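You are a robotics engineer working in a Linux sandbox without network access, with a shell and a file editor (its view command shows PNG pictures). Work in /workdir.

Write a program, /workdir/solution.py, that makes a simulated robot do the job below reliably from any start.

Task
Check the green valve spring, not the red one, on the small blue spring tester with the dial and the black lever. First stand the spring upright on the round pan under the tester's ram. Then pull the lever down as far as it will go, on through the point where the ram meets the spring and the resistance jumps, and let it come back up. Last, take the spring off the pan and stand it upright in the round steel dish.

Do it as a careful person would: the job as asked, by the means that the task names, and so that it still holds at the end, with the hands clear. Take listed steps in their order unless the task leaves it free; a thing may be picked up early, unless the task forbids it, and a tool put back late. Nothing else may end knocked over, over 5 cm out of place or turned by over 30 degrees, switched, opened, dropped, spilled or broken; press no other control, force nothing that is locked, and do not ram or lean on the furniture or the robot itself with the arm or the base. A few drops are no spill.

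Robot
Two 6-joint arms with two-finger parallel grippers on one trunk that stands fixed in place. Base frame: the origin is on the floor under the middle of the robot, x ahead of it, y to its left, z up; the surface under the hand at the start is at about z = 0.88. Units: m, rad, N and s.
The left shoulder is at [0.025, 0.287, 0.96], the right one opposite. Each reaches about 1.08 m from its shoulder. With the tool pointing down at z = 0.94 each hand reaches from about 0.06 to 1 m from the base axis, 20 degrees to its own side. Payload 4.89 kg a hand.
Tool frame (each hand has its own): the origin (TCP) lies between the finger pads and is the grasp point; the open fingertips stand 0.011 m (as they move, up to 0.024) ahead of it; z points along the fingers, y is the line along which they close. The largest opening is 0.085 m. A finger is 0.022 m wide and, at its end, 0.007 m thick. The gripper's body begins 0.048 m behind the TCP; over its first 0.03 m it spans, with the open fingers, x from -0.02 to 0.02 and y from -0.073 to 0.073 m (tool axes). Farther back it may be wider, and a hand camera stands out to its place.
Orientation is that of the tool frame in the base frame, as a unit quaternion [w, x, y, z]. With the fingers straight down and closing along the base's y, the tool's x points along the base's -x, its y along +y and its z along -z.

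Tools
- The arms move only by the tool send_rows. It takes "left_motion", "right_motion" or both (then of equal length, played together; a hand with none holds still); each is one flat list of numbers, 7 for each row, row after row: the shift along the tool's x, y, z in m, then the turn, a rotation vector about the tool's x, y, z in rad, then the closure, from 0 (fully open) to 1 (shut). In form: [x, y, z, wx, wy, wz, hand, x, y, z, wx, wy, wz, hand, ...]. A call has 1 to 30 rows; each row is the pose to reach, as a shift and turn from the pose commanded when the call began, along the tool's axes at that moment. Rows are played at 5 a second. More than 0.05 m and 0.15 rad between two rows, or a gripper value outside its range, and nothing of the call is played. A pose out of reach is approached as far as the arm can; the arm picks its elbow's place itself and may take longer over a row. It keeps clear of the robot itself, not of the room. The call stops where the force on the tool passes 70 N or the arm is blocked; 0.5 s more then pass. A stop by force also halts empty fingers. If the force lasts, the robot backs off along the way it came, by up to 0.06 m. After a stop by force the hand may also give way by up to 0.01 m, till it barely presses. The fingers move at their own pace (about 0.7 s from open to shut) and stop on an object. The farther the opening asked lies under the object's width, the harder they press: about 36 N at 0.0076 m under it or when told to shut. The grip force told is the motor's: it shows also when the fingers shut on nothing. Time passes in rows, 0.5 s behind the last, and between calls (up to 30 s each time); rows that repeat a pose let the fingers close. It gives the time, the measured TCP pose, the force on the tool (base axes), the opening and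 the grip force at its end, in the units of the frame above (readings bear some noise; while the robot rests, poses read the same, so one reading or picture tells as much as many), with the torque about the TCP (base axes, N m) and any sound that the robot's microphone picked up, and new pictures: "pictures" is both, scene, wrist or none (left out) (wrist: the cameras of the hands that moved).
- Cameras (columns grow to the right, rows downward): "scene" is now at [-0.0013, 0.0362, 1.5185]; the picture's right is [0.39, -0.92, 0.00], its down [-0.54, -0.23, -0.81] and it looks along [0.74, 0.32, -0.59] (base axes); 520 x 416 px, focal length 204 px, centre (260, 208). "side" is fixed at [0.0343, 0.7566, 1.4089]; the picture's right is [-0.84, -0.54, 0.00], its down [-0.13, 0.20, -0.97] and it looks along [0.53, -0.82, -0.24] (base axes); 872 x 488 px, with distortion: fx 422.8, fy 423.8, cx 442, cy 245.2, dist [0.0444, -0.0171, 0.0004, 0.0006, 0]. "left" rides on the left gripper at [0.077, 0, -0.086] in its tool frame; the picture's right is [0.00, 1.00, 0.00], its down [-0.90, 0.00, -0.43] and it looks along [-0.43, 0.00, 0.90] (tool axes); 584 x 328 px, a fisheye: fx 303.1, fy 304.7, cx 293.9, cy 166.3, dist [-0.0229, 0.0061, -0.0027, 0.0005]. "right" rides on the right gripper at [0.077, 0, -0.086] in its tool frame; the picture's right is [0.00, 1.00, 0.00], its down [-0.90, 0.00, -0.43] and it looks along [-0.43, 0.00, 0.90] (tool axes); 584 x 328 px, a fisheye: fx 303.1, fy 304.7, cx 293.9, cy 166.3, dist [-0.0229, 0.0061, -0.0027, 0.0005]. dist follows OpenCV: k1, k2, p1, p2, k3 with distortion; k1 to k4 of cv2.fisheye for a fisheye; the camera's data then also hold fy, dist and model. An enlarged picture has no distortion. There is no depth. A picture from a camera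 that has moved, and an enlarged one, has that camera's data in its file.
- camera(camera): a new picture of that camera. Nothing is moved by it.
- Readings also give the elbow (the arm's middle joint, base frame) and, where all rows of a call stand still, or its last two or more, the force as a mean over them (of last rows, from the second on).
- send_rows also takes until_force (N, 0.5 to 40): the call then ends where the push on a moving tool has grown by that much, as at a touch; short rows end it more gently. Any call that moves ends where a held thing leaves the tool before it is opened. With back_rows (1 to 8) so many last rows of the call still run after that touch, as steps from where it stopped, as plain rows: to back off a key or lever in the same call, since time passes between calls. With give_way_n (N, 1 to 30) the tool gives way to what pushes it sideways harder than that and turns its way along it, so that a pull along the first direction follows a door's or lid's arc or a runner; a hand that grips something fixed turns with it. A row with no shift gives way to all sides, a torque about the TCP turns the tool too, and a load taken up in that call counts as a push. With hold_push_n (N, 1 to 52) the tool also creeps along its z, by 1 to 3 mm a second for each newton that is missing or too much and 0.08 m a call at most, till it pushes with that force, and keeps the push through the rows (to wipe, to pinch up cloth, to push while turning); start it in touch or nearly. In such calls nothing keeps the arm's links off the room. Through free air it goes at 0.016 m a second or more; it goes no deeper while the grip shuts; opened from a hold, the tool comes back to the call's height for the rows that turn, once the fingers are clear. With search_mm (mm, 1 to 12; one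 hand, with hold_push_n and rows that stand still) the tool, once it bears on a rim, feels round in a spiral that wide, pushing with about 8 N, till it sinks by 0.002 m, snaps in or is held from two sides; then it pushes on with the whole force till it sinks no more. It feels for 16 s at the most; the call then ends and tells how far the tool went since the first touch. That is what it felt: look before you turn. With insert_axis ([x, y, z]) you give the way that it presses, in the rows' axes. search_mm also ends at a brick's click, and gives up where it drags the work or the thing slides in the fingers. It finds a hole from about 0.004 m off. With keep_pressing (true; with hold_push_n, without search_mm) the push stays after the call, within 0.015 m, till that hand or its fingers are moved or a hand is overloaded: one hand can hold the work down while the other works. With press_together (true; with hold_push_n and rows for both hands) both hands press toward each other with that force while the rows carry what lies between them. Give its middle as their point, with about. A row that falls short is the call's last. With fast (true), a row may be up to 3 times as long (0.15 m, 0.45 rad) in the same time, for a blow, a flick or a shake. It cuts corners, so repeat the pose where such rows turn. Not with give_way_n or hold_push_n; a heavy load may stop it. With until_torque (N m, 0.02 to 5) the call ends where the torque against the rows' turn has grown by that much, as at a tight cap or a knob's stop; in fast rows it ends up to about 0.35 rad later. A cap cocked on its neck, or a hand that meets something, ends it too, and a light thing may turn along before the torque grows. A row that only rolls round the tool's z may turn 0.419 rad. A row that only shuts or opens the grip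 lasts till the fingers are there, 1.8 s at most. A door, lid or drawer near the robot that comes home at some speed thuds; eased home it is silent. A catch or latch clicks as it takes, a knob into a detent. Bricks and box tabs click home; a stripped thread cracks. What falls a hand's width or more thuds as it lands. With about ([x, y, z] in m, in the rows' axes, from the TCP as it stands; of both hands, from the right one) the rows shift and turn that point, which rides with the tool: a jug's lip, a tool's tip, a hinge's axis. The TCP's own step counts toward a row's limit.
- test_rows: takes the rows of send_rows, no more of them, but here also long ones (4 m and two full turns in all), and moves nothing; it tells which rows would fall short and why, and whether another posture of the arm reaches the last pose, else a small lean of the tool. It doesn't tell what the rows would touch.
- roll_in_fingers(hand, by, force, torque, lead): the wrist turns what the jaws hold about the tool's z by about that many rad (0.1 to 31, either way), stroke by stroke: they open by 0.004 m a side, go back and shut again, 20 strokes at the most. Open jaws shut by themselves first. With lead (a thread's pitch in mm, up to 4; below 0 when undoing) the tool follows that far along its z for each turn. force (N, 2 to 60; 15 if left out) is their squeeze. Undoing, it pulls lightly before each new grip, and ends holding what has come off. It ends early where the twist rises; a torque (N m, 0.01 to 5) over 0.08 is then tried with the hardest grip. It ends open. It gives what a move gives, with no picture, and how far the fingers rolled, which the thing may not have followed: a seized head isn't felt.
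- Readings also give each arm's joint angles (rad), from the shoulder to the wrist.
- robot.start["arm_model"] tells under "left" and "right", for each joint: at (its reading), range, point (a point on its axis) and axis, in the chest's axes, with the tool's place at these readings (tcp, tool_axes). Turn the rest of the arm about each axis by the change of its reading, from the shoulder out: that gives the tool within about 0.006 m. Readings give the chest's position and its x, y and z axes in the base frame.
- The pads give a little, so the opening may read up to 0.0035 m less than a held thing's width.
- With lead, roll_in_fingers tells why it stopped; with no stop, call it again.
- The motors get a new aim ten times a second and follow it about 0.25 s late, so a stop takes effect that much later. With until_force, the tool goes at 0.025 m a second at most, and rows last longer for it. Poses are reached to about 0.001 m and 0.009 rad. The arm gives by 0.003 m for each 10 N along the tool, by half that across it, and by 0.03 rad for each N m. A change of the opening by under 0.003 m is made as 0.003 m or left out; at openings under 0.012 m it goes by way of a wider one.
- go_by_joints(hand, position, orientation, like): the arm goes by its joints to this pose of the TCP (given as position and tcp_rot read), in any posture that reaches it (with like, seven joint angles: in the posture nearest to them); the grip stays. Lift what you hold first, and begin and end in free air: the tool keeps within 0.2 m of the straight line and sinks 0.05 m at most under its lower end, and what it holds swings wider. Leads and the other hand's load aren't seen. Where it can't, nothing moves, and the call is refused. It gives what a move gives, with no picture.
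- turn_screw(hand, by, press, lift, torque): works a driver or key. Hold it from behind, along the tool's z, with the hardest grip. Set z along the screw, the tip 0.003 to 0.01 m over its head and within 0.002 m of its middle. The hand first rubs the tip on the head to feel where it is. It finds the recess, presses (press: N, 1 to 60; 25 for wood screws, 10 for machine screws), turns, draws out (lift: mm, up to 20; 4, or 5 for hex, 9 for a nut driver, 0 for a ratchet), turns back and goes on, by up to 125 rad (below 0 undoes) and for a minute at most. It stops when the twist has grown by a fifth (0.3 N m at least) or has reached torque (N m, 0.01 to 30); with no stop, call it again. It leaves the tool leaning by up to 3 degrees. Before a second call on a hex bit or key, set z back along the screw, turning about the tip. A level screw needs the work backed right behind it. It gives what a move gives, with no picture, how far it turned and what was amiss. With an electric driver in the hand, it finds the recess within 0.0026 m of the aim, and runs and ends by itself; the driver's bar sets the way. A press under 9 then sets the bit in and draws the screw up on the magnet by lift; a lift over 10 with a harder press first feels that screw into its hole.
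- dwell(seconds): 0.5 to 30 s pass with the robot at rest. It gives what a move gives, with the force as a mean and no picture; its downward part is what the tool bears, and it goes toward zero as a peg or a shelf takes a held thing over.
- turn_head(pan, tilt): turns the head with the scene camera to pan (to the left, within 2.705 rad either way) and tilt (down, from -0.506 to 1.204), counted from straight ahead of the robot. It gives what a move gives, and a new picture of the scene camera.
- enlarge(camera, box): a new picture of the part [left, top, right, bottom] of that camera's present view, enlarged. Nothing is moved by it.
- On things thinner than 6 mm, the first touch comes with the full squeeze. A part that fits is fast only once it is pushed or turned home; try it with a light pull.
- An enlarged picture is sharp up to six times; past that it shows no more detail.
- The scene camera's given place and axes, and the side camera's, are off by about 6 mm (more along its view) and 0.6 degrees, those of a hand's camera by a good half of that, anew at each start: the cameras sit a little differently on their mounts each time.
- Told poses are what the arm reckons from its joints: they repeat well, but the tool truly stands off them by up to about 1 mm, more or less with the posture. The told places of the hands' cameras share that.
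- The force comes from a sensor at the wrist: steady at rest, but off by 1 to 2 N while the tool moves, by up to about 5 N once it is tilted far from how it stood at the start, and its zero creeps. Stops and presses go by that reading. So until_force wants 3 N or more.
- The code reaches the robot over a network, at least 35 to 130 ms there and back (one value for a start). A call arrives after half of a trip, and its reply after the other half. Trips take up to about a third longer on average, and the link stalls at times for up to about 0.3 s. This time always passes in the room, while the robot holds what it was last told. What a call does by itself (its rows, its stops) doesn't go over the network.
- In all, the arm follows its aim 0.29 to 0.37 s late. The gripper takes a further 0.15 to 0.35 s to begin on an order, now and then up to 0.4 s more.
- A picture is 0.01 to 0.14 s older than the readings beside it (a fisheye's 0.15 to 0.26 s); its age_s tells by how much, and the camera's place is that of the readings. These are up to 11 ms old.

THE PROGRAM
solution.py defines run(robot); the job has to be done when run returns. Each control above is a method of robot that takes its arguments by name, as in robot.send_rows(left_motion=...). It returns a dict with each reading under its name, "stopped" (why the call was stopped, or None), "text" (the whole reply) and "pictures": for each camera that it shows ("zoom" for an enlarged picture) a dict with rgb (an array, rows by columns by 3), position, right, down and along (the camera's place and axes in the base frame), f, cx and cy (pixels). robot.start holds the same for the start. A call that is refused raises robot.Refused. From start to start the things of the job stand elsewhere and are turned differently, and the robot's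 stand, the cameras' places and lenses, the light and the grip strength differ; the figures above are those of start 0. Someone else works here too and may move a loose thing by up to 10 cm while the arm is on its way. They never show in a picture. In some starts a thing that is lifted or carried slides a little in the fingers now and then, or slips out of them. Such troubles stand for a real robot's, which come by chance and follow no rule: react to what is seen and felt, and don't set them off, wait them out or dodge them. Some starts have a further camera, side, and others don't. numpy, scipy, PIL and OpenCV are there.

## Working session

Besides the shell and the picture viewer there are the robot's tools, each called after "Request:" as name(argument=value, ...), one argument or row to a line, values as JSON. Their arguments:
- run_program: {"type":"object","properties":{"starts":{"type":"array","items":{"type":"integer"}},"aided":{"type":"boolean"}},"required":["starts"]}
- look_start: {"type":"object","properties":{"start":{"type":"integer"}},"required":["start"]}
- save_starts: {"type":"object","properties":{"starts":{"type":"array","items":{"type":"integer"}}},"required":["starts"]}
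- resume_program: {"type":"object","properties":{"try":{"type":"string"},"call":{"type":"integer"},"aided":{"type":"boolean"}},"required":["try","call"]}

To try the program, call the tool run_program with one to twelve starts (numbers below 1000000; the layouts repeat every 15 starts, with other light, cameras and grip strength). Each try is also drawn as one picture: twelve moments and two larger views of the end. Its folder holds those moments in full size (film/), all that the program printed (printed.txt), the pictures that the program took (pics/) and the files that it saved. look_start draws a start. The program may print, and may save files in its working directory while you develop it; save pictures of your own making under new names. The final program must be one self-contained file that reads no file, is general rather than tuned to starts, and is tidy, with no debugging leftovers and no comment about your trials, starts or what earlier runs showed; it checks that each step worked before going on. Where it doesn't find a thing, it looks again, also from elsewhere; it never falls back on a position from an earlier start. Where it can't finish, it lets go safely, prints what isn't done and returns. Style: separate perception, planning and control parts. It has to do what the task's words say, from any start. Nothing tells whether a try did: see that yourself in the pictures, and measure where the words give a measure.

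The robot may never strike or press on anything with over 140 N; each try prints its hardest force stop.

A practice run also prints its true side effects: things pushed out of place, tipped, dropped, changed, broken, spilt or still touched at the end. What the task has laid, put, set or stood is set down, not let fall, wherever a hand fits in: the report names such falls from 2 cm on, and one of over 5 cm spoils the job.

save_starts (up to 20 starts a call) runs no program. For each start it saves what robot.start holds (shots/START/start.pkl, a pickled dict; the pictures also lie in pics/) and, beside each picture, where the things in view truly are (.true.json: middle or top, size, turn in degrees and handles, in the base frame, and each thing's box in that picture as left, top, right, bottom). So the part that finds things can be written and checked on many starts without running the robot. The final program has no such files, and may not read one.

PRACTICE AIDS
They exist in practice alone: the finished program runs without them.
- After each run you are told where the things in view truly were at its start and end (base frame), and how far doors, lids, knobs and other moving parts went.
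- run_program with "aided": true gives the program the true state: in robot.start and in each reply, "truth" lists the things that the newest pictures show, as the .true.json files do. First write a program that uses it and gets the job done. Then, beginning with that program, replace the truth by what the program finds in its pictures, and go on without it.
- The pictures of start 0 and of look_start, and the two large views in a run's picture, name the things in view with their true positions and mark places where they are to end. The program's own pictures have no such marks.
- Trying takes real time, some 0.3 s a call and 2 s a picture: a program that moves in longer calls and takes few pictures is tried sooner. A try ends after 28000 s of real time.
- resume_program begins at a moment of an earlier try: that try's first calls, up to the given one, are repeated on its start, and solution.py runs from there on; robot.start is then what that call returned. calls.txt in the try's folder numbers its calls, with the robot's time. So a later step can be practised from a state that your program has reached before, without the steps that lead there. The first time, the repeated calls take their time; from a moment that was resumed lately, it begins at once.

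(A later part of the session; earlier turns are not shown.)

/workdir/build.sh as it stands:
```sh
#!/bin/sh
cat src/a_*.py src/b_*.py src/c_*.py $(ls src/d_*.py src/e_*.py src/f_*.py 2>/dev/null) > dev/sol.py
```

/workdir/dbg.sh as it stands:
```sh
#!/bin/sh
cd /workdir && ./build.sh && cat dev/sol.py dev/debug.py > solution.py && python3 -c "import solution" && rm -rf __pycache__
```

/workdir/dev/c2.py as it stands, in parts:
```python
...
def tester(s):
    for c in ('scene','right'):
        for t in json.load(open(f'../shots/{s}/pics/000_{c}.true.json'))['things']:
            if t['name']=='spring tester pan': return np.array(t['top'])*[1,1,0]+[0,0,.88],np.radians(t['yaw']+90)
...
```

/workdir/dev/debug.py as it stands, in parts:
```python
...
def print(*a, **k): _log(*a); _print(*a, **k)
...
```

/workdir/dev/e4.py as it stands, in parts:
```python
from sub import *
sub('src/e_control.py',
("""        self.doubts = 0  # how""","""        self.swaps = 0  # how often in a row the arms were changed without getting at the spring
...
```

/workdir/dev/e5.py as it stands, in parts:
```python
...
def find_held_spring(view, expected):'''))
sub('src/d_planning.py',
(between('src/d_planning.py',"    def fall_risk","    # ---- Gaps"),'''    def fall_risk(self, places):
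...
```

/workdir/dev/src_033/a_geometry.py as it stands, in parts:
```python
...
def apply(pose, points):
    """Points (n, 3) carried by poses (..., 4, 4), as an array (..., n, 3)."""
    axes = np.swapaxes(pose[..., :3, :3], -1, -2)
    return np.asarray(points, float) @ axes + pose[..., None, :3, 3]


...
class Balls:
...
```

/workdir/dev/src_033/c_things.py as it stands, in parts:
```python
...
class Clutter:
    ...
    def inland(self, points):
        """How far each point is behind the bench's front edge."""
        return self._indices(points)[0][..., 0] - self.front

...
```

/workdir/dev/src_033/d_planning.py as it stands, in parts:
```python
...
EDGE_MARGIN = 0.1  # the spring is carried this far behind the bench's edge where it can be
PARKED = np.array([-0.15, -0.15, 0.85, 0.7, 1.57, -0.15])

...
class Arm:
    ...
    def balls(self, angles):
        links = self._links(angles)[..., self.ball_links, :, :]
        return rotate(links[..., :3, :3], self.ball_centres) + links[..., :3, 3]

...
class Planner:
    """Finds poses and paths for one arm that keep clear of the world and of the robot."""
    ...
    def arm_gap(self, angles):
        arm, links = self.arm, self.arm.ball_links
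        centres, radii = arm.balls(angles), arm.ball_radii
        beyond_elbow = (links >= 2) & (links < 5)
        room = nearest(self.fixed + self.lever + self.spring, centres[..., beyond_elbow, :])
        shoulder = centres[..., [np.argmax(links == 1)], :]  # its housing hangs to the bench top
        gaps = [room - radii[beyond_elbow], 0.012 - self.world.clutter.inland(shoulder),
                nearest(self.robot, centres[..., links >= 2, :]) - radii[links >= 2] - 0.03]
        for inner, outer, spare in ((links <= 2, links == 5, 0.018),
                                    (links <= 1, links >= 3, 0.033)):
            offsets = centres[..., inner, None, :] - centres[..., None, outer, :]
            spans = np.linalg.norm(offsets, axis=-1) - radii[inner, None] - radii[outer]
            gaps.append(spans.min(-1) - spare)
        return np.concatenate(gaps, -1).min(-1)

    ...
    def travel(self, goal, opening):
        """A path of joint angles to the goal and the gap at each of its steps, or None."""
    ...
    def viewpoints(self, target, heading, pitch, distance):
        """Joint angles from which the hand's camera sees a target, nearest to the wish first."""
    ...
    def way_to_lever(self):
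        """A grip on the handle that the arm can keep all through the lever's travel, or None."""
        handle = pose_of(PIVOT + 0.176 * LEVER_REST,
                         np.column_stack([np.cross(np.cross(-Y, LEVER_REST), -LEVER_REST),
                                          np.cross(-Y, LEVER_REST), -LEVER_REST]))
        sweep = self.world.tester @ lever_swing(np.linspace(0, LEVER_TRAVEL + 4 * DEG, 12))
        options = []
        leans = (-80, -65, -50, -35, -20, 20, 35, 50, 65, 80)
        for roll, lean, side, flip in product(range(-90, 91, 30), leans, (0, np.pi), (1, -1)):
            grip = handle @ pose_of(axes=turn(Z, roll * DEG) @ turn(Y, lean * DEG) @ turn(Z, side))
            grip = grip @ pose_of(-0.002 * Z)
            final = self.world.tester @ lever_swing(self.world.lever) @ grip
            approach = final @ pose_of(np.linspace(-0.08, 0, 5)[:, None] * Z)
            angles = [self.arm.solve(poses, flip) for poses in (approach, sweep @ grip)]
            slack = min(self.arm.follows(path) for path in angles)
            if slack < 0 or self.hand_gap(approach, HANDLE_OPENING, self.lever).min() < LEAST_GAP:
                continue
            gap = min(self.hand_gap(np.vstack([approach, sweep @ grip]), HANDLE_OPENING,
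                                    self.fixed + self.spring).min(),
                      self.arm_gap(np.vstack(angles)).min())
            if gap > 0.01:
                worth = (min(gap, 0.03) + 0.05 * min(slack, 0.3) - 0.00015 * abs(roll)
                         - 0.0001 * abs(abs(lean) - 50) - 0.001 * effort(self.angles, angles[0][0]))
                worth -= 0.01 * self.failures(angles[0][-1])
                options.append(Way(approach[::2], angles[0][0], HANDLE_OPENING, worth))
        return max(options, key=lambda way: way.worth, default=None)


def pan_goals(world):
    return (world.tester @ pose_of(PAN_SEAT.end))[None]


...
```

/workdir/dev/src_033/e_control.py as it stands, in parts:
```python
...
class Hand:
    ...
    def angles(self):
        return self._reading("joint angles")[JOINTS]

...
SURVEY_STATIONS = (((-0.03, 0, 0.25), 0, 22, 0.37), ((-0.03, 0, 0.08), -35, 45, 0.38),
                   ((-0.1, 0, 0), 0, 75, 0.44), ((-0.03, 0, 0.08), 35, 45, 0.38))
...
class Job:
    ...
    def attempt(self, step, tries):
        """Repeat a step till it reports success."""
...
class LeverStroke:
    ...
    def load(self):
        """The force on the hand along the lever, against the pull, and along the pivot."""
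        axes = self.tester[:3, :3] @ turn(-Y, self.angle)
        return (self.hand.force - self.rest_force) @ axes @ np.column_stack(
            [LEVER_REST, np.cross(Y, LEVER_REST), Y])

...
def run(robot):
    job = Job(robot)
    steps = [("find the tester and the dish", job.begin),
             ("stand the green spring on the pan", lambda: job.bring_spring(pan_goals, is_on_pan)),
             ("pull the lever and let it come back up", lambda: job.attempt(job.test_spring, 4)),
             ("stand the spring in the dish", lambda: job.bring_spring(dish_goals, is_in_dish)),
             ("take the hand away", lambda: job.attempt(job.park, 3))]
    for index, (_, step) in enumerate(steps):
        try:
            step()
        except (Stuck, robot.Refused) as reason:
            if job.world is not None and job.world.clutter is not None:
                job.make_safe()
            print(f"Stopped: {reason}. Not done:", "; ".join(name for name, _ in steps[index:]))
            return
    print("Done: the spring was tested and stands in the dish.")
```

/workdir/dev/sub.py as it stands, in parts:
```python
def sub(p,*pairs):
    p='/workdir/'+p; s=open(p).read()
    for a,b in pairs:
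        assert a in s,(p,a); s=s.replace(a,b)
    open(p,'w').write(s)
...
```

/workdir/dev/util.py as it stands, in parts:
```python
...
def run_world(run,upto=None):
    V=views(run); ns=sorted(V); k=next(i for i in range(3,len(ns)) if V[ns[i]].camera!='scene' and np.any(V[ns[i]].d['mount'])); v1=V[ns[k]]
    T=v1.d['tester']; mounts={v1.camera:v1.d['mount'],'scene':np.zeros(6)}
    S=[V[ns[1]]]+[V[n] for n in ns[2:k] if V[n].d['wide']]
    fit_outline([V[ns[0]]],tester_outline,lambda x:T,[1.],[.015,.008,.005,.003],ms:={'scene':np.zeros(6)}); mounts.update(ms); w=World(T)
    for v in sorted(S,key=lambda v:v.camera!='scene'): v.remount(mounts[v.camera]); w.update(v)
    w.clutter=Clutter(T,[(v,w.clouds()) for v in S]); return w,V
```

```bash
cd /workdir && cut -c1-200 runs/033_start171/log.txt | tail -75; echo; grep -v aim runs/031_start171/log.txt | cut -c1-200 | sed -n 30,90p
```

```text
[ 25  46.6]  see#25 right G (array([ 0.383, -0.634,  0.899]), 1) R - D -
[ 27  49.0]  see#27 right G (array([ 0.383, -0.634,  0.899]), 1) R - D -
[ 30  54.7]  see#30 right G - R - D -
[ 30  54.7] by outline True
[ 31  58.6] clasp True 0.0355 44.4 F [-2.9  6.3  2.8]
[ 35  63.2]  see#35 right G - R - D -
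[ 35  63.2] grip False c [-36.3   0.   30. ] pitch 28.2 true [] w 0.0352
[ 35  63.2] unload 0.2s at [ 0.368 -0.493  0.945] z [ 0.44  0.76 -0.47] y [ 0.87 -0.5   0.  ] open 56 worth 11.0 q5 1.0
[ 35  63.2] travel 3.8s [-1.38 -0.26  2.24  1.02  0.96  0.39] None
[ 35  63.2] Setback: no free path was found
[ 36  63.2]  see#36 right G - R - D -
[ 36  63.2] grip True c [-39.2   0.   32.5] pitch 27.9 true [] w 0.0352
[ 36  63.2] unload 0.2s at [ 0.367 -0.494  0.948] z [ 0.44  0.77 -0.47] y [ 0.87 -0.5   0.  ] open 56 worth 1.0 q5 1.0
[ 36  63.2] travel 3.9s [-1.38 -0.26  2.23  1.    0.96  0.38] None
[ 36  63.2] Setback: no free path was found
[ 37  63.2]  see#37 right G - R - D -
[ 37  63.2] grip True c [-38.8   0.   32.1] pitch 27.9 true [] w 0.0352
[ 37  63.2] unload 0.1s at [ 0.381 -0.48   0.948] z [-0.77 -0.44 -0.47] y [-0.5   0.87  0.  ] open 56 worth 0.7 q5 2.1
[ 37  63.2] travel 2.8s [-0.09  0.33  1.62  0.95  2.11 -0.32] None
[ 37  63.2] Setback: no free path was found
[ 38  63.2]  see#38 right G - R - D -
[ 38  63.2] grip True c [-38.7   0.   32. ] pitch 28.0 true [] w 0.0352
[ 38  63.2] unload 0.1s at [ 0.381 -0.48   0.948] z [-0.76 -0.44 -0.47] y [-0.5   0.87  0.  ] open 56 worth -9.3 q5 2.1
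[ 38  63.2] travel 2.9s [-0.09  0.33  1.62  0.95  2.11 -0.32] None
[ 38  63.2] Setback: no free path was found
[ 39  63.2]  see#39 right G - R - D -
[ 39  63.2] grip True c [-39.3   0.   32.7] pitch 28.0 true [] w 0.0352
[ 39  63.2] unload 0.5s at [ 0.333 -0.452  0.949] z [-0.3   0.83 -0.47] y [0.94 0.34 0.  ] open 56 worth 9.3 q5 1.3
[ 39  63.2] travel 3.0s [-0.94  0.02  1.97  0.92  1.32  0.14] None
[ 39  63.2] Setback: no free path was found
[ 40  63.2]  see#40 right G - R - D -
[ 40  63.2] grip True c [-41.7   0.   35. ] pitch 25.7 true [] w 0.0352
[ 40  63.2] unload 0.7s at [ 0.35  -0.446  0.912] z [ 0.22 -0.38 -0.9 ] y [0.87 0.5  0.  ] open 56 worth 7.4 q5 -1.9
[ 40  63.2] travel 0.2s [-0.27 -0.17  2.08 -0.91 -1.88 -2.42] (77, 0.014)
[ 43  96.6]  see#43 right G - R [ 0.256 -0.553  0.899] D -
[ 43  96.6] grip True c [-41.7   0.   35. ] pitch 25.7 true [] w 0.0352
[ 45  99.9]  see#45 right G - R [ 0.257 -0.553  0.899] D -
[ 45  99.9] grip True c [-41.7   0.   35. ] pitch 25.7 true [] w 0.0352
[ 48 105.7] STOP stopped in row 23 (right hand): the force on the tool changed by as much as was asked; the
[ 48 110.9] feel True left 31.7 F [-1.7  3.2  1.3] T [-0.31 -0.18 -0.01]
[ 54 117.8]  see#54 right G (array([ 0.372, -0.489,  0.896]), 0) R [ 0.257 -0.552  0.899] D -
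[ 54 117.8] travel 0.1s [-0.24 -0.47  2.15 -0.87 -1.89  0.44] (52, 0.045)
[ 58 134.4]  see#58 right G (array([ 0.374, -0.491,  0.896]), 0) R [ 0.257 -0.553  0.899] D -
[ 58 134.4] transfer 0.5s ('at [ 0.366 -0.48   0.912] z [ 0.2  -0.3  -0.93] y [0.83 0.55 0.  ] open 56 worth 3.5 q5 -1.7', True)
[ 58 134.4] travel 0.1s [-0.48 -0.15  2.03 -0.93 -1.75 -2.66] (69, 0.031)
[ 61 146.2]  see#61 right G (array([ 0.372, -0.488,  0.896]), 0) R [ 0.257 -0.554  0.899] D -
[ 63 151.9]  see#63 right G (array([ 0.372, -0.488,  0.896]), 0) R [ 0.256 -0.554  0.899] D -
[ 66 160.9]  see#66 right G (array([ 0.373, -0.489,  0.896]), 0) R - D -
[ 67 164.2] clasp True 0.036 43.6 F [-1.   3.   0.8]
[ 71 168.8]  see#71 right G - R [ 0.256 -0.554  0.899] D -
[ 71 168.8] grip True c [-8.1  0.  20.6] pitch 21.1 true [] w 0.036
[ 71 168.8] unload 0.2s at [ 0.557 -0.56   0.998] z [ 0.77 -0.53 -0.36] y [-0.57 -0.82  0.  ] open 56 worth 12.0 q5 -1.8
[ 71 168.8] travel 0.2s [-0.4  -0.31  2.36  0.11 -1.77  0.08] (78, 0.031)
[ 74 180.9]  see#74 right G - R - D -
[ 74 180.9] grip True c [-9.4  0.  21.6] pitch 21.7 true [] w 0.036
[ 76 184.9]  see#76 right G - R - D -
[ 76 184.9] grip True c [-8.7  0.  20. ] pitch 20.9 true [] w 0.036
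[ 78 189.4] STOP stopped in row 7 (right hand): the force on the tool changed by as much as was asked; the 
[ 78 191.4] feel True left 35.4 F [-5.5  4.9  5.1] T [ 0.12  0.23 -0.1 ]
[ 83 198.3]  see#83 right G (array([ 0.568, -0.569,  0.984]), 1) R - D -
[ 83 198.3] lever 0.7s at [ 0.476 -0.543  1.276] z [ 0.77  0.63 -0.14] y [ 0.58 -0.58  0.57] open 56 worth 15.7 q5 0.6
[ 84 203.2] travel 2.6s [-1.47 -0.18  1.64  0.15  0.6  -0.4 ] None
[ 84 203.2] Setback: no free path was found
[ 84 203.2] lever 0.6s at [ 0.476 -0.543  1.276] z [ 0.77  0.63 -0.14] y [-0.58  0.58 -0.57] open 56 worth 14.2 q5 0.6
[ 84 203.2] travel 2.7s [-1.47 -0.18  1.64  0.15  0.6   2.74] None
[ 84 203.2] Setback: no free path was found
[ 84 203.2] lever 0.6s at [ 0.476 -0.543  1.276] z [ 0.77  0.63 -0.14] y [ 0.58 -0.58  0.57] open 56 worth 5.7 q5 0.6
[ 84 203.2] travel 2.5s [-1.47 -0.18  1.64  0.15  0.6  -0.4 ] None
[ 84 203.2] Setback: no free path was found
[ 84 203.2] lever 0.7s at [ 0.476 -0.543  1.276] z [ 0.77  0.63 -0.14] y [-0.58  0.58 -0.57] open 56 worth 4.2 q5 0.6
[ 84 203.2] travel 3.0s [-1.47 -0.18  1.64  0.15  0.6   2.74] None
[ 84 203.2] Setback: no free path was found
[ 84 203.2] travel 0.1s [-0.15 -0.15  0.85  0.7   1.57 -0.15] (159, 0.046)
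[ 87 226.1] Stopped: too many setbacks. Not done: pull the lever and let it come back up; stand the spring in the dish; take the hand away
[ 87 226.1] END

[ 37  62.9] grip True c [-5.6  0.  14.2] pitch 25.8 true [] w 0.0355
[ 39  66.5]  see#39 right G - R - D -
[ 39  66.5] grip True c [-5.5  0.  13.5] pitch 26.4 true [] w 0.0355
[ 41  70.7] STOP stopped in row 7 (right hand): the force on the tool changed by as much as was asked; the 
[ 41  72.6] feel True left 35.3 F [-4.9  4.9  4.8] T [ 0.01  0.17 -0.18]
[ 46  79.3]  see#46 right G (array([ 0.571, -0.571,  0.984]), 1) R - D -
[ 46  79.3] lever 0.9s at [ 0.476 -0.543  1.276] z [ 0.77  0.63 -0.14] y [ 0.58 -0.58  0.57] open 56 worth 28.6 q5 0.6
[ 47  85.1] travel 0.8s [-1.46 -0.18  1.64  0.15  0.6  -0.4 ] (200, 0.029)
[ 53 101.8] clasp True 0.0256 43.4 F [-15.    4.2   1.3]
[ 81 152.6] travel 0.9s [-0.21 -0.78  2.33 -0.03 -1.94  0.  ] (248, 0.03)
[ 87 167.6] lever at -1.8
[ 88 167.6]  see#88 right G (array([ 0.571, -0.571,  0.984]), 1) R - D -
[ 88 167.6] transfer 1.5s ('at [ 0.564 -0.574  1.   ] z [ 0.88  0.32 -0.34] y [ 0.34 -0.94  0.  ] open 56 worth -3.7 q5 0.4', True)
[ 89 173.5] travel 2.1s [-1.39 -0.24  2.48  1.79  0.39  1.1 ] (209, 0.021)
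[ 94 191.3]  see#94 right G (array([ 0.572, -0.57 ,  0.984]), 1) R - D -
[ 96 197.5]  see#96 right G (array([ 0.572, -0.57 ,  0.984]), 1) R - D -
[100 206.7] clasp True 0.0344 43.8 F [-5.6 -1.1  4.7]
[104 212.1]  see#104 right G - R - D -
[104 212.1] grip True c [-14.9   0.   14.6] pitch 18.1 true [] w 0.0344
[104 212.1] unload 0.4s at [ 0.514 -0.32   0.931] z [ 0.48  0.82 -0.31] y [ 0.87 -0.5   0.  ] open 56 worth 6.6 q5 0.5
[104 212.1] travel 0.2s [-0.96 -0.1   2.38  1.37  0.53  0.59] (49, 0.02)
[105 212.1] STOP stopped in row 6 (right hand): the held thing left the tool; the commanded pose is now the
[105 215.9] move miss (array([-0.0318, -0.169 ,  0.0931]), array([ 0.5924,  0.0279, -0.1971])) [-5.4 -1.4  4.9] [-1.346 -0.298  2.409  1.604  0.393  1.026] 
[106 218.4] Setback: stopped in row 6 (right hand): the held thing left the tool; the commanded pose is now the measured one
[108 220.2]  see#108 right G - R - D -
[109 220.2]  see#109 right G - R - D [ 0.514 -0.324  0.896]
[110 220.2]  see#110 scene G - R - D [ 0.511 -0.319  0.896]
[110 220.2] travel 0.2s [-0.04 -0.37  2.1  -0.79 -1.91  0.43] (184, 0.023)
[114 228.4]  see#114 right G (array([ 0.367, -0.628,  0.9  ]), 0) R - D [ 0.51  -0.322  0.896]
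[114 228.4] travel 0.1s [-0.87 -0.37  2.22 -0.63 -1.65  0.1 ] (51, 0.036)
[116 235.2]  see#116 right G (array([ 0.381, -0.629,  0.9  ]), 0) R - D -
[116 235.2] transfer 1.9s ('at [ 0.365 -0.632  0.912] z [ 0.57  0.09 -0.82] y [-0.16  0.99  0.  ] open 56 worth -3.1 q5 1.0', True)
[116 235.2] travel 2.5s [-1.49 -0.56  2.44  1.83  0.96 -1.66] None
[116 235.2] Setback: no free path was found
[116 235.2] transfer 1.9s ('at [ 0.365 -0.632  0.912] z [ 0.57  0.09 -0.82] y [-0.16  0.99  0.  ] open 56 worth -13.1 q5 1.0', True)
[116 235.2] travel 2.3s [-1.49 -0.56  2.44  1.83  0.96 -1.66] None
[116 235.2] Setback: no free path was found
[116 235.2] transfer 4.2s ('at [ 0.368 -0.631  0.913] z [ 0.35  0.06 -0.93] y [-0.16  0.99  0.  ] open 56 worth 0.3 q5 1.2', False)
[116 235.2] travel 2.4s [-1.31 -0.52  2.3   1.83  1.21 -1.45] None
[116 235.2] Setback: no free path was found
[116 235.2] transfer 4.2s ('at [ 0.368 -0.631  0.913] z [ 0.35  0.06 -0.93] y [-0.16  0.99  0.  ] open 56 worth -9.7 q5 1.2', False)
[116 235.2] travel 2.4s [-1.31 -0.52  2.3   1.83  1.21 -1.45] None
[116 235.2] Setback: no free path was found
[116 235.2] transfer 3.6s ('at [ 0.372 -0.622  0.91 ] z [ 0.1  -0.63 -0.77] y [ 0.99  0.16 -0.  ] open 70 worth 7.1 q5 -2.1', False)
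[117 263.6] travel 0.1s [-0.45 -0.    2.12 -0.58 -2.13 -2.3 ] (76, 0.031)
[120 272.4]  see#120 right G (array([ 0.38 , -0.632,  0.9  ]), 0) R - D -
[122 276.4]  see#122 right G (array([ 0.381, -0.63 ,  0.9  ]), 0) R - D -
[125 282.2]  see#125 right G (array([ 0.381, -0.658,  0.9  ]), 0) R - D -
[128 289.1] transfer 1.9s ('at [ 0.371 -0.653  0.91 ] z [ 0.23 -0.6  -0.77] y [ 0.93  0.35 -0.  ] open 70 worth 6.0 q5 -1.9', False)
[128 289.1] travel 0.1s [-0.72 -0.18  2.23 -0.45 -1.87 -2.76] (36, 0.032)
[130 292.3]  see#130 right G (array([ 0.377, -0.616,  0.9  ]), 0) R - D -
[130 292.3] transfer 2.4s ('at [ 0.36  -0.622  0.91 ] z [ 0.67  0.23 -0.71] y [-0.32  0.95  0.  ] open 56 worth -1.8 q5 0.9', True)
[131 298.1] travel 0.7s [-1.81 -0.45  2.47  1.54  0.93 -2.3 ] (204, 0.024)
[133 302.6] STOP stopped (right hand): the arm was blocked (upper arm on something outside); the commanded 
[133 304.2] Setback: stopped (right hand): the arm was blocked (upper arm on something outside); the commanded pose is now the measured one
[133 304.2] transfer 2.2s ('at [ 0.362 -0.622  0.912] z [ 0.54  0.19 -0.82] y [-0.32  0.95  0.  ] open 56 worth 4.2 q5 1.0', True)
[133 304.2] travel 0.1s [-1.6  -0.55  2.35  1.56  1.   -2.  ] (77, 0.024)
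[134 304.2] STOP stopped (right hand): the arm was blocked (upper arm on something outside); the commanded 
[134 307.7] Setback: stopped (right hand): the arm was blocked (upper arm on something outside); the commanded pose is now the measured one
[134 307.7] transfer 2.2s ('at [ 0.359 -0.622  0.909] z [ 0.7   0.24 -0.67] y [ 0.32 -0.95  0.  ] open 56 worth 3.3 q5 0.9', True)
[134 307.7] travel 0.1s [-1.85 -0.42  2.47  1.49  0.91  0.77] None
```

View /workdir/runs/033_start171/film.png

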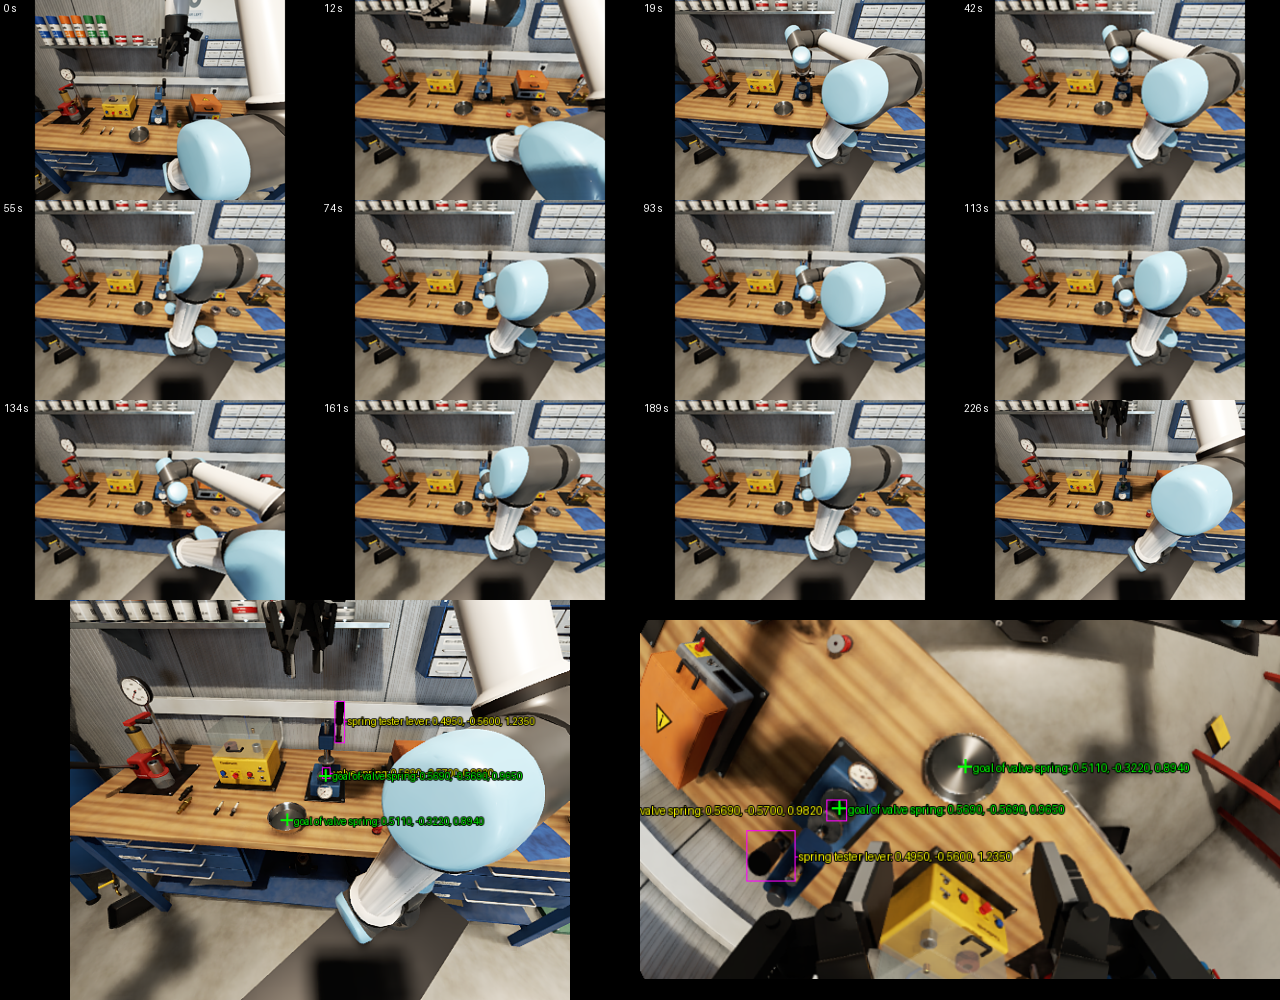

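```bash
cd /workdir/dev && sed -n 40,80p util.py; cat p9.py; grep -n "blocked" ../runs/*/log.txt | cut -c1-140 | awk -F: '{print $1}' | uniq -c; cat worlds.py
```

```text
        R=d['told'][:3,:3]; p=dict(rgb=cv2.imdecode(d['rgb'],1),right=R[:,0],down=R[:,1],along=R[:,2],position=d['told'][:3,3],f=d['focal'][0],fy=d['focal'][1],cx=d['centre'][0]+.5,cy=d['centre'][1]+.5)
        if d['fisheye'] is not None: p.update(dist=d['fisheye'],model='fisheye')
        v=View(p,d['camera'],d['mount'],*(() if d['camera']=='scene' else (d['tool'],d['opening']))); v.arms=[Balls(*a) for a in d.get('arms',[])]; v.d=d; out[d['n']]=v
    return out
def label(im,t): im=np.ascontiguousarray(im); cv2.putText(im,str(t),(5,30),0,1,(0,255,255),2); return im
def greens(v): return [np.array(t['centre']) for t in v.d['truth'] if t['name']=='valve spring']
def run_world(run,upto=None):
    V=views(run); ns=sorted(V); k=next(i for i in range(3,len(ns)) if V[ns[i]].camera!='scene' and np.any(V[ns[i]].d['mount'])); v1=V[ns[k]]
    T=v1.d['tester']; mounts={v1.camera:v1.d['mount'],'scene':np.zeros(6)}
    S=[V[ns[1]]]+[V[n] for n in ns[2:k] if V[n].d['wide']]
    fit_outline([V[ns[0]]],tester_outline,lambda x:T,[1.],[.015,.008,.005,.003],ms:={'scene':np.zeros(6)}); mounts.update(ms); w=World(T)
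    for v in sorted(S,key=lambda v:v.camera!='scene'): v.remount(mounts[v.camera]); w.update(v)
    w.clutter=Clutter(T,[(v,w.clouds()) for v in S]); return w,V
from util import *
W=pickle.load(open('/workdir/dev/worlds.pkl','rb'))
R=pickle.load(open('/tmp/p3b.pkl','rb'))
for r in R:
    s,k,g=r[0],r[1],r[-1]; w0,A=W[s]; w=replace(w0); w.green=g
    off=(spring_middle(g)-w.dish)[:2]; ax=g[:2,2]; al=off@ax; side=off[0]*ax[1]-off[1]*ax[0]
    if r[6][-1]=='ok': continue
    n=min(A,key=lambda n:np.linalg.norm(A[n].points[0]-w.tester[:3,3])); o=A[[m for m in A if m!=n][0]]; ob=Balls(o.balls(PARKED),o.ball_radii); q=np.array([.3,.1,1.8,.2,-1.8,0])
    P=Planner(w,A[n],q,ob); out=[]
    for i,grip in enumerate(RIGHTING_GRIPS+SHIFTING_GRIPS):
        f=(g@ROUND_ABOUT@grip); f=f[(np.abs(f[:,2,1])<.1)&(f[:,2,2]<-.1)]
        if not len(f): out.append(-99); continue
        wd=grip_width(inverse(grip))
        out.append(round(1e3*np.minimum(P.hand_gap(f,wd+.01,P.fixed),P.hand_gap(f,wd,P.fixed)).max()))
    print(s,k,'along %.0f side %.0f'%(al*1e3,side*1e3),out)
     35 ../runs/031_start171/log.txt
from util import *
from multiprocessing import Pool
RUNS={**{s:f'011_start{s}' for s in range(8)},**{s:f'015_start{s}' for s in (3,5,6,7,8,13)},**{s%15:f'016_start{s}' for s in (9,10,11,12,14,15,16,17,19)}}
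def one(s): return s,(run_world(RUNS[s])[0],arms(start(s)))
W=dict(Pool(2).map(one,range(15),1)); pickle.dump(W,open('worlds.pkl','wb'))
for s,(w,A) in W.items():
    L=lambda p:apply(inverse(w.tester),[p])[0][:2].round(3)
    print(s,'front %.3f'%w.clutter.front,'green',L(w.green[:3,3]),'dish',L(w.dish),'red',[L(r[:3,3]) for r in w.reds],'tester',w.tester[:2,3].round(2))
```

```bash
cd /workdir/dev && cat > r2.py <<'EOF'
from util import *
W=pickle.load(open('worlds.pkl','rb'))
for run in ('031_start171','033_start171'):
    w,V=run_world(run); A=W[6][1]['right']
    print(run,'front',w.clutter.front,'tester',w.tester[:3,3])
    i=np.argmax(A.ball_links==1)
    for q1 in (0,-.5,-1,-1.2,-1.3,-1.4,-1.46,-1.55,-1.6,-1.7,-1.8,-2.0):
        c=A.balls(np.array([q1,-.3,2,0,1,0]))[i]; print(q1,c,'inland %.4f'%w.clutter.inland(c[None])[0])
    pickle.dump(w,open(f'/tmp/w_{run}.pkl','wb'))
for s,(w,A) in W.items():
    print(s,'front %.3f'%w.clutter.front,[ (n,round(float(w.clutter.inland(a.balls(np.array([[q,-.3,2,0,1,0] for q in np.arange(-3,3,.1)]))[:,np.argmax(a.ball_links==1)]).max()),3)) for n,a in A.items()])
EOF
python r2.py; grep -n "move miss" ../runs/031_start171/log.txt | cut -c1-220 | head -12
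```

```text
031_start171 front -0.3749999999999999 tester [ 0.5711 -0.5702  0.8817]
0 [ 0.0599 -0.282   0.9598] inland -0.1904
-0.5 [ 0.1261 -0.2989  0.9598] inland -0.1316
-1 [ 0.1761 -0.3454  0.9598] inland -0.0634
-1.2 [ 0.1886 -0.3699  0.9598] inland -0.0372
-1.3 [ 0.1929 -0.383   0.9598] inland -0.0249
-1.4 [ 0.196  -0.3965  0.9598] inland -0.0132
-1.46 [ 0.1971 -0.4047  0.9598] inland -0.0066
-1.55 [ 0.1979 -0.4171  0.9598] inland 0.0027
-1.6 [ 0.1979 -0.424   0.9598] inland 0.0076
-1.7 [ 0.1968 -0.4377  0.9598] inland 0.0165
-1.8 [ 0.1944 -0.4513  0.9598] inland 0.0244
-2.0 [ 0.1855 -0.4774  0.9598] inland 0.0365
033_start171 front -0.3749999999999999 tester [ 0.5705 -0.5697  0.8816]
0 [ 0.0599 -0.282   0.9598] inland -0.1897
-0.5 [ 0.1261 -0.2989  0.9598] inland -0.1309
-1 [ 0.1761 -0.3454  0.9598] inland -0.0627
-1.2 [ 0.1886 -0.3699  0.9598] inland -0.0365
-1.3 [ 0.1929 -0.383   0.9598] inland -0.0242
-1.4 [ 0.196  -0.3965  0.9598] inland -0.0125
-1.46 [ 0.1971 -0.4047  0.9598] inland -0.0059
-1.55 [ 0.1979 -0.4171  0.9598] inland 0.0034
-1.6 [ 0.1979 -0.424   0.9598] inland 0.0083
-1.7 [ 0.1968 -0.4377  0.9598] inland 0.0172
-1.8 [ 0.1944 -0.4513  0.9598] inland 0.0251
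-2.0 [ 0.1855 -0.4774  0.9598] inland 0.0372
0 front -0.365 [('left', -0.144), ('right', -0.138)]
1 front -0.365 [('left', -0.191), ('right', -0.193)]
2 front -0.365 [('left', -0.193), ('right', -0.192)]
3 front -0.375 [('left', -0.181), ('right', -0.183)]
4 front -0.365 [('left', -0.198), ('right', -0.191)]
5 front -0.365 [('left', -0.143), ('right', -0.138)]
6 front -0.375 [('left', -0.551), ('right', 0.047)]
7 front -0.375 [('left', -0.183), ('right', -0.182)]
8 front -0.365 [('left', -0.194), ('right', -0.194)]
9 front -0.365 [('left', -0.194), ('right', -0.192)]
10 front -0.365 [('left', -0.186), ('right', -0.193)]
11 front -0.365 [('left', -0.191), ('right', -0.193)]
12 front -0.365 [('left', -0.191), ('right', -0.193)]
13 front -0.375 [('left', -0.18), ('right', -0.184)]
14 front -0.365 [('left', -0.19), ('right', -0.195)]
78:[105 215.9] move miss (array([-0.0318, -0.169 ,  0.0931]), array([ 0.5924,  0.0279, -0.1971])) [-5.4 -1.4  4.9] [-1.346 -0.298  2.409  1.604  0.393  1.026] 
124:[135 318.1] move miss (array([ 0.2637, -0.0327, -0.0595]), array([-0.2478,  0.9069, -0.2619])) [-7.2  1.6  6.6] [-1.775 -0.559  1.969  0.129  0.215 -2.754] 
132:[136 324.7] move miss (array([ 0.3266, -0.0549, -0.0985]), array([0.6954, 0.4248, 2.828 ])) [-6.9  1.7  6.3] [-1.775 -0.557  1.969  0.127  0.215 -2.752] 
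137:[137 328.9] move miss (array([ 0.3265, -0.0552, -0.0972]), array([0.6896, 0.419 , 2.8274])) [-6.6  1.6  6.2] [-1.773 -0.559  1.97   0.141  0.216 -2.735] 
143:[139 336.1] move miss (array([ 0.2459, -0.013 , -0.0083]), array([0.9884, 1.2319, 0.9016])) [-6.6  1.8  5.9] [-1.773 -0.557  1.97   0.134  0.213 -2.745] 
148:[140 341.6] move miss (array([ 0.2483, -0.0007, -0.0124]), array([1.0449, 1.0847, 0.7998])) [-7.   1.8  5.8] [-1.773 -0.557  1.97   0.138  0.213 -2.742] 
157:[142 352.0] move miss (array([ 0.2457, -0.0122, -0.0084]), array([-0.1679,  1.5106, -0.3477])) [-7.   1.9  6. ] [-1.772 -0.559  1.97   0.138  0.211 -2.745] 
181:[147 379.4] move miss (array([ 0.2478, -0.0011, -0.012 ]), array([1.0447, 1.0807, 0.7987])) [-6.5  1.8  6. ] [-1.77  -0.56   1.972  0.154  0.211 -2.724] 
190:[149 389.5] move miss (array([ 0.244 , -0.0132, -0.0086]), array([-0.1631,  1.5085, -0.3501])) [-6.9  1.8  6.4] [-1.768 -0.562  1.976  0.157  0.211 -2.724] 
196:[151 396.0] move miss (array([ 0.2439, -0.0122, -0.0087]), array([-1.3548,  1.0871, -1.56  ])) [-7.1  1.6  6.3] [-1.768 -0.562  1.976  0.159  0.211 -2.724] 
201:[152 402.2] move miss (array([ 0.2462,  0.0005, -0.0125]), array([-1.2376,  1.1862, -1.7019])) [-7.   1.7  5.9] [-1.766 -0.562  1.977  0.164  0.209 -2.723] 
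```

```bash
cd /workdir && python - <<'EOF'
import sys; sys.path.insert(0,'dev')
from sub import sub
sub('src/d_planning.py',
("""        shoulder = centres[..., [np.argmax(links == 1)], :]  # its housing hangs to the bench top
        gaps = [room - radii[beyond_elbow], 0.012 - self.world.clutter.inland(shoulder),
""","""        overhang = self.world.clutter.inland(centres[..., [np.argmax(links == 1)], :])
        gaps = [room - radii[beyond_elbow], np.where(overhang < SHOULDER_OVERHANG, 1, -overhang),
"""),
("""PARKED = np.array(""","""SHOULDER_OVERHANG = 0.008  # any farther over the bench, the shoulder's housing meets its edge
PARKED = np.array("""),
("""        return max(options, key=lambda way: way.worth, default=None)

""","""        options.sort(key=lambda way: -way.worth)
        return next((way for way in options if self.travel(way.angles, way.opening)), None)

"""))
sub('src/e_control.py',("job.attempt(job.test_spring, 4)","job.attempt(job.test_spring, 6)"))
EOF
./build.sh; cd dev; cat > r3.py <<'EOF'
from util import *
W=pickle.load(open('worlds.pkl','rb')); A=W[6][1]; ob=Balls(A['left'].balls(PARKED),A['left'].ball_radii)
w=pickle.load(open('/tmp/w_033_start171.pkl','rb')); w.green=pan_goals(w)[0]
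for q in ([-0.4,-0.31,2.36,0.11,-1.77,0.08],[-1.39,-0.24,2.48,1.79,0.39,1.1],PARKED):
    P=Planner(w,A['right'],np.array(q),ob); t=time.time(); way=P.way_to_lever(); r=way and P.travel(way.angles,way.opening)
    print(way and (way.angles.round(2),way.worth),r and (len(r[0]),r[1].min(),r[0][:,0].min()),time.time()-t)
    P2=Planner(w,A['right'],way.angles,ob)
    for st in SURVEY_STATIONS:
        vs=P2.viewpoints(apply(w.tester,[st[0]])[0],*st[1:]); print('  ',[bool(P2.travel(v,.056)) for v in vs[:2]])
EOF
python r3.py; python p3.py "[(6,k) for k in range(16)]" v
```

```text
(array([-1.47, -0.18,  1.64,  0.15,  0.6 , -0.4 ]), np.float64(0.028565554518941647)) (207, np.float64(0.0359754360194971), np.float64(-1.4658072214695603)) 2.062387228012085
   [True, True]
   [True, True]
   [True, True]
   [True, True]
(array([-1.47, -0.18,  1.64,  0.15,  0.6 , -0.4 ]), np.float64(0.02948261494604826)) (100, np.float64(0.022720568167842264), np.float64(-1.532783287593321)) 0.8238160610198975
   [True, True]
   [True, True]
   [True, True]
   [True, True]
(array([-1.47, -0.18,  1.64,  0.15,  0.6 , -0.4 ]), np.float64(0.02885800710878313)) (123, np.float64(0.03860758865061847), np.float64(-1.4658072214907547)) 0.8358621597290039
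   [True, True]
   [True, True]
   [True, True]
   [True, True]
6 0 1 [-0.047 -0.081  0.019] 118 False ['rE70', 'np2', 'rE70', 'np', 'np', 'rE70', 'r56', 'np2x', 'ok'] 20
6 1 1 [-0.07  -0.167  0.014] 73 False ['r56', 'r56', 'np2', 'np2x', 'ok'] 14
6 2 1 [-0.12  -0.024  0.014] -60 False ['r56', 'np', 'np', 'r56', 'r56', 'np2', 'ok'] 18
6 3 1 [-0.125  0.026  0.014] 46 True ['r56', 'ok'] 4
6 4 1 [-0.25   0.159  0.028] 19 True ['rE58', 'r56', 'ok'] 4
6 5 1 [-0.029 -0.251  0.014] 131 False ['rE70', 'r56', 'np2x', 'ok'] 9
6 6 1 [-0.176 -0.026  0.014] 53 False ['r56', 'np2x', 'ok'] 5
6 7 1 [-0.139 -0.03   0.014] 33 False ['r56', 'np2x', 'ok'] 5
6 8 2 [-0.169 -0.212  0.024] 55 False ['r56', 'r56', 'ok'] 3
6 9 1 [-0.154  0.129  0.028] -5 True ['rE70', 'r56', 'ok'] 5
6 10 0 [-0.115  0.15   0.024] 0 True ['r56', 'ok'] 4
6 11 1 [-0.119 -0.065  0.014] -112 False ['rE70', 'r56', 'ok'] 3
6 12 1 [-0.013 -0.15   0.014] 61 False ['rE70', 'r56', 'ok'] 3
6 13 1 [0.013 0.034 0.099] 130 True ['NONE'] 7
6 14 2 [-0.116  0.045  0.024] 112 False ['r56', 'r56', 'np2', 'ok'] 6
6 15 0 [-0.148 -0.191  0.024] 0 False ['r56', 'r56', 'np2x', 'ok'] 13
Counter({2: 7, 3: 3, 1: 2, 8: 1, 4: 1, 6: 1, 'NONE': 1}) [ 5. 16. 20.]
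```

```bash
cd /workdir && ./dbg.sh
```

```text
(no output)
```

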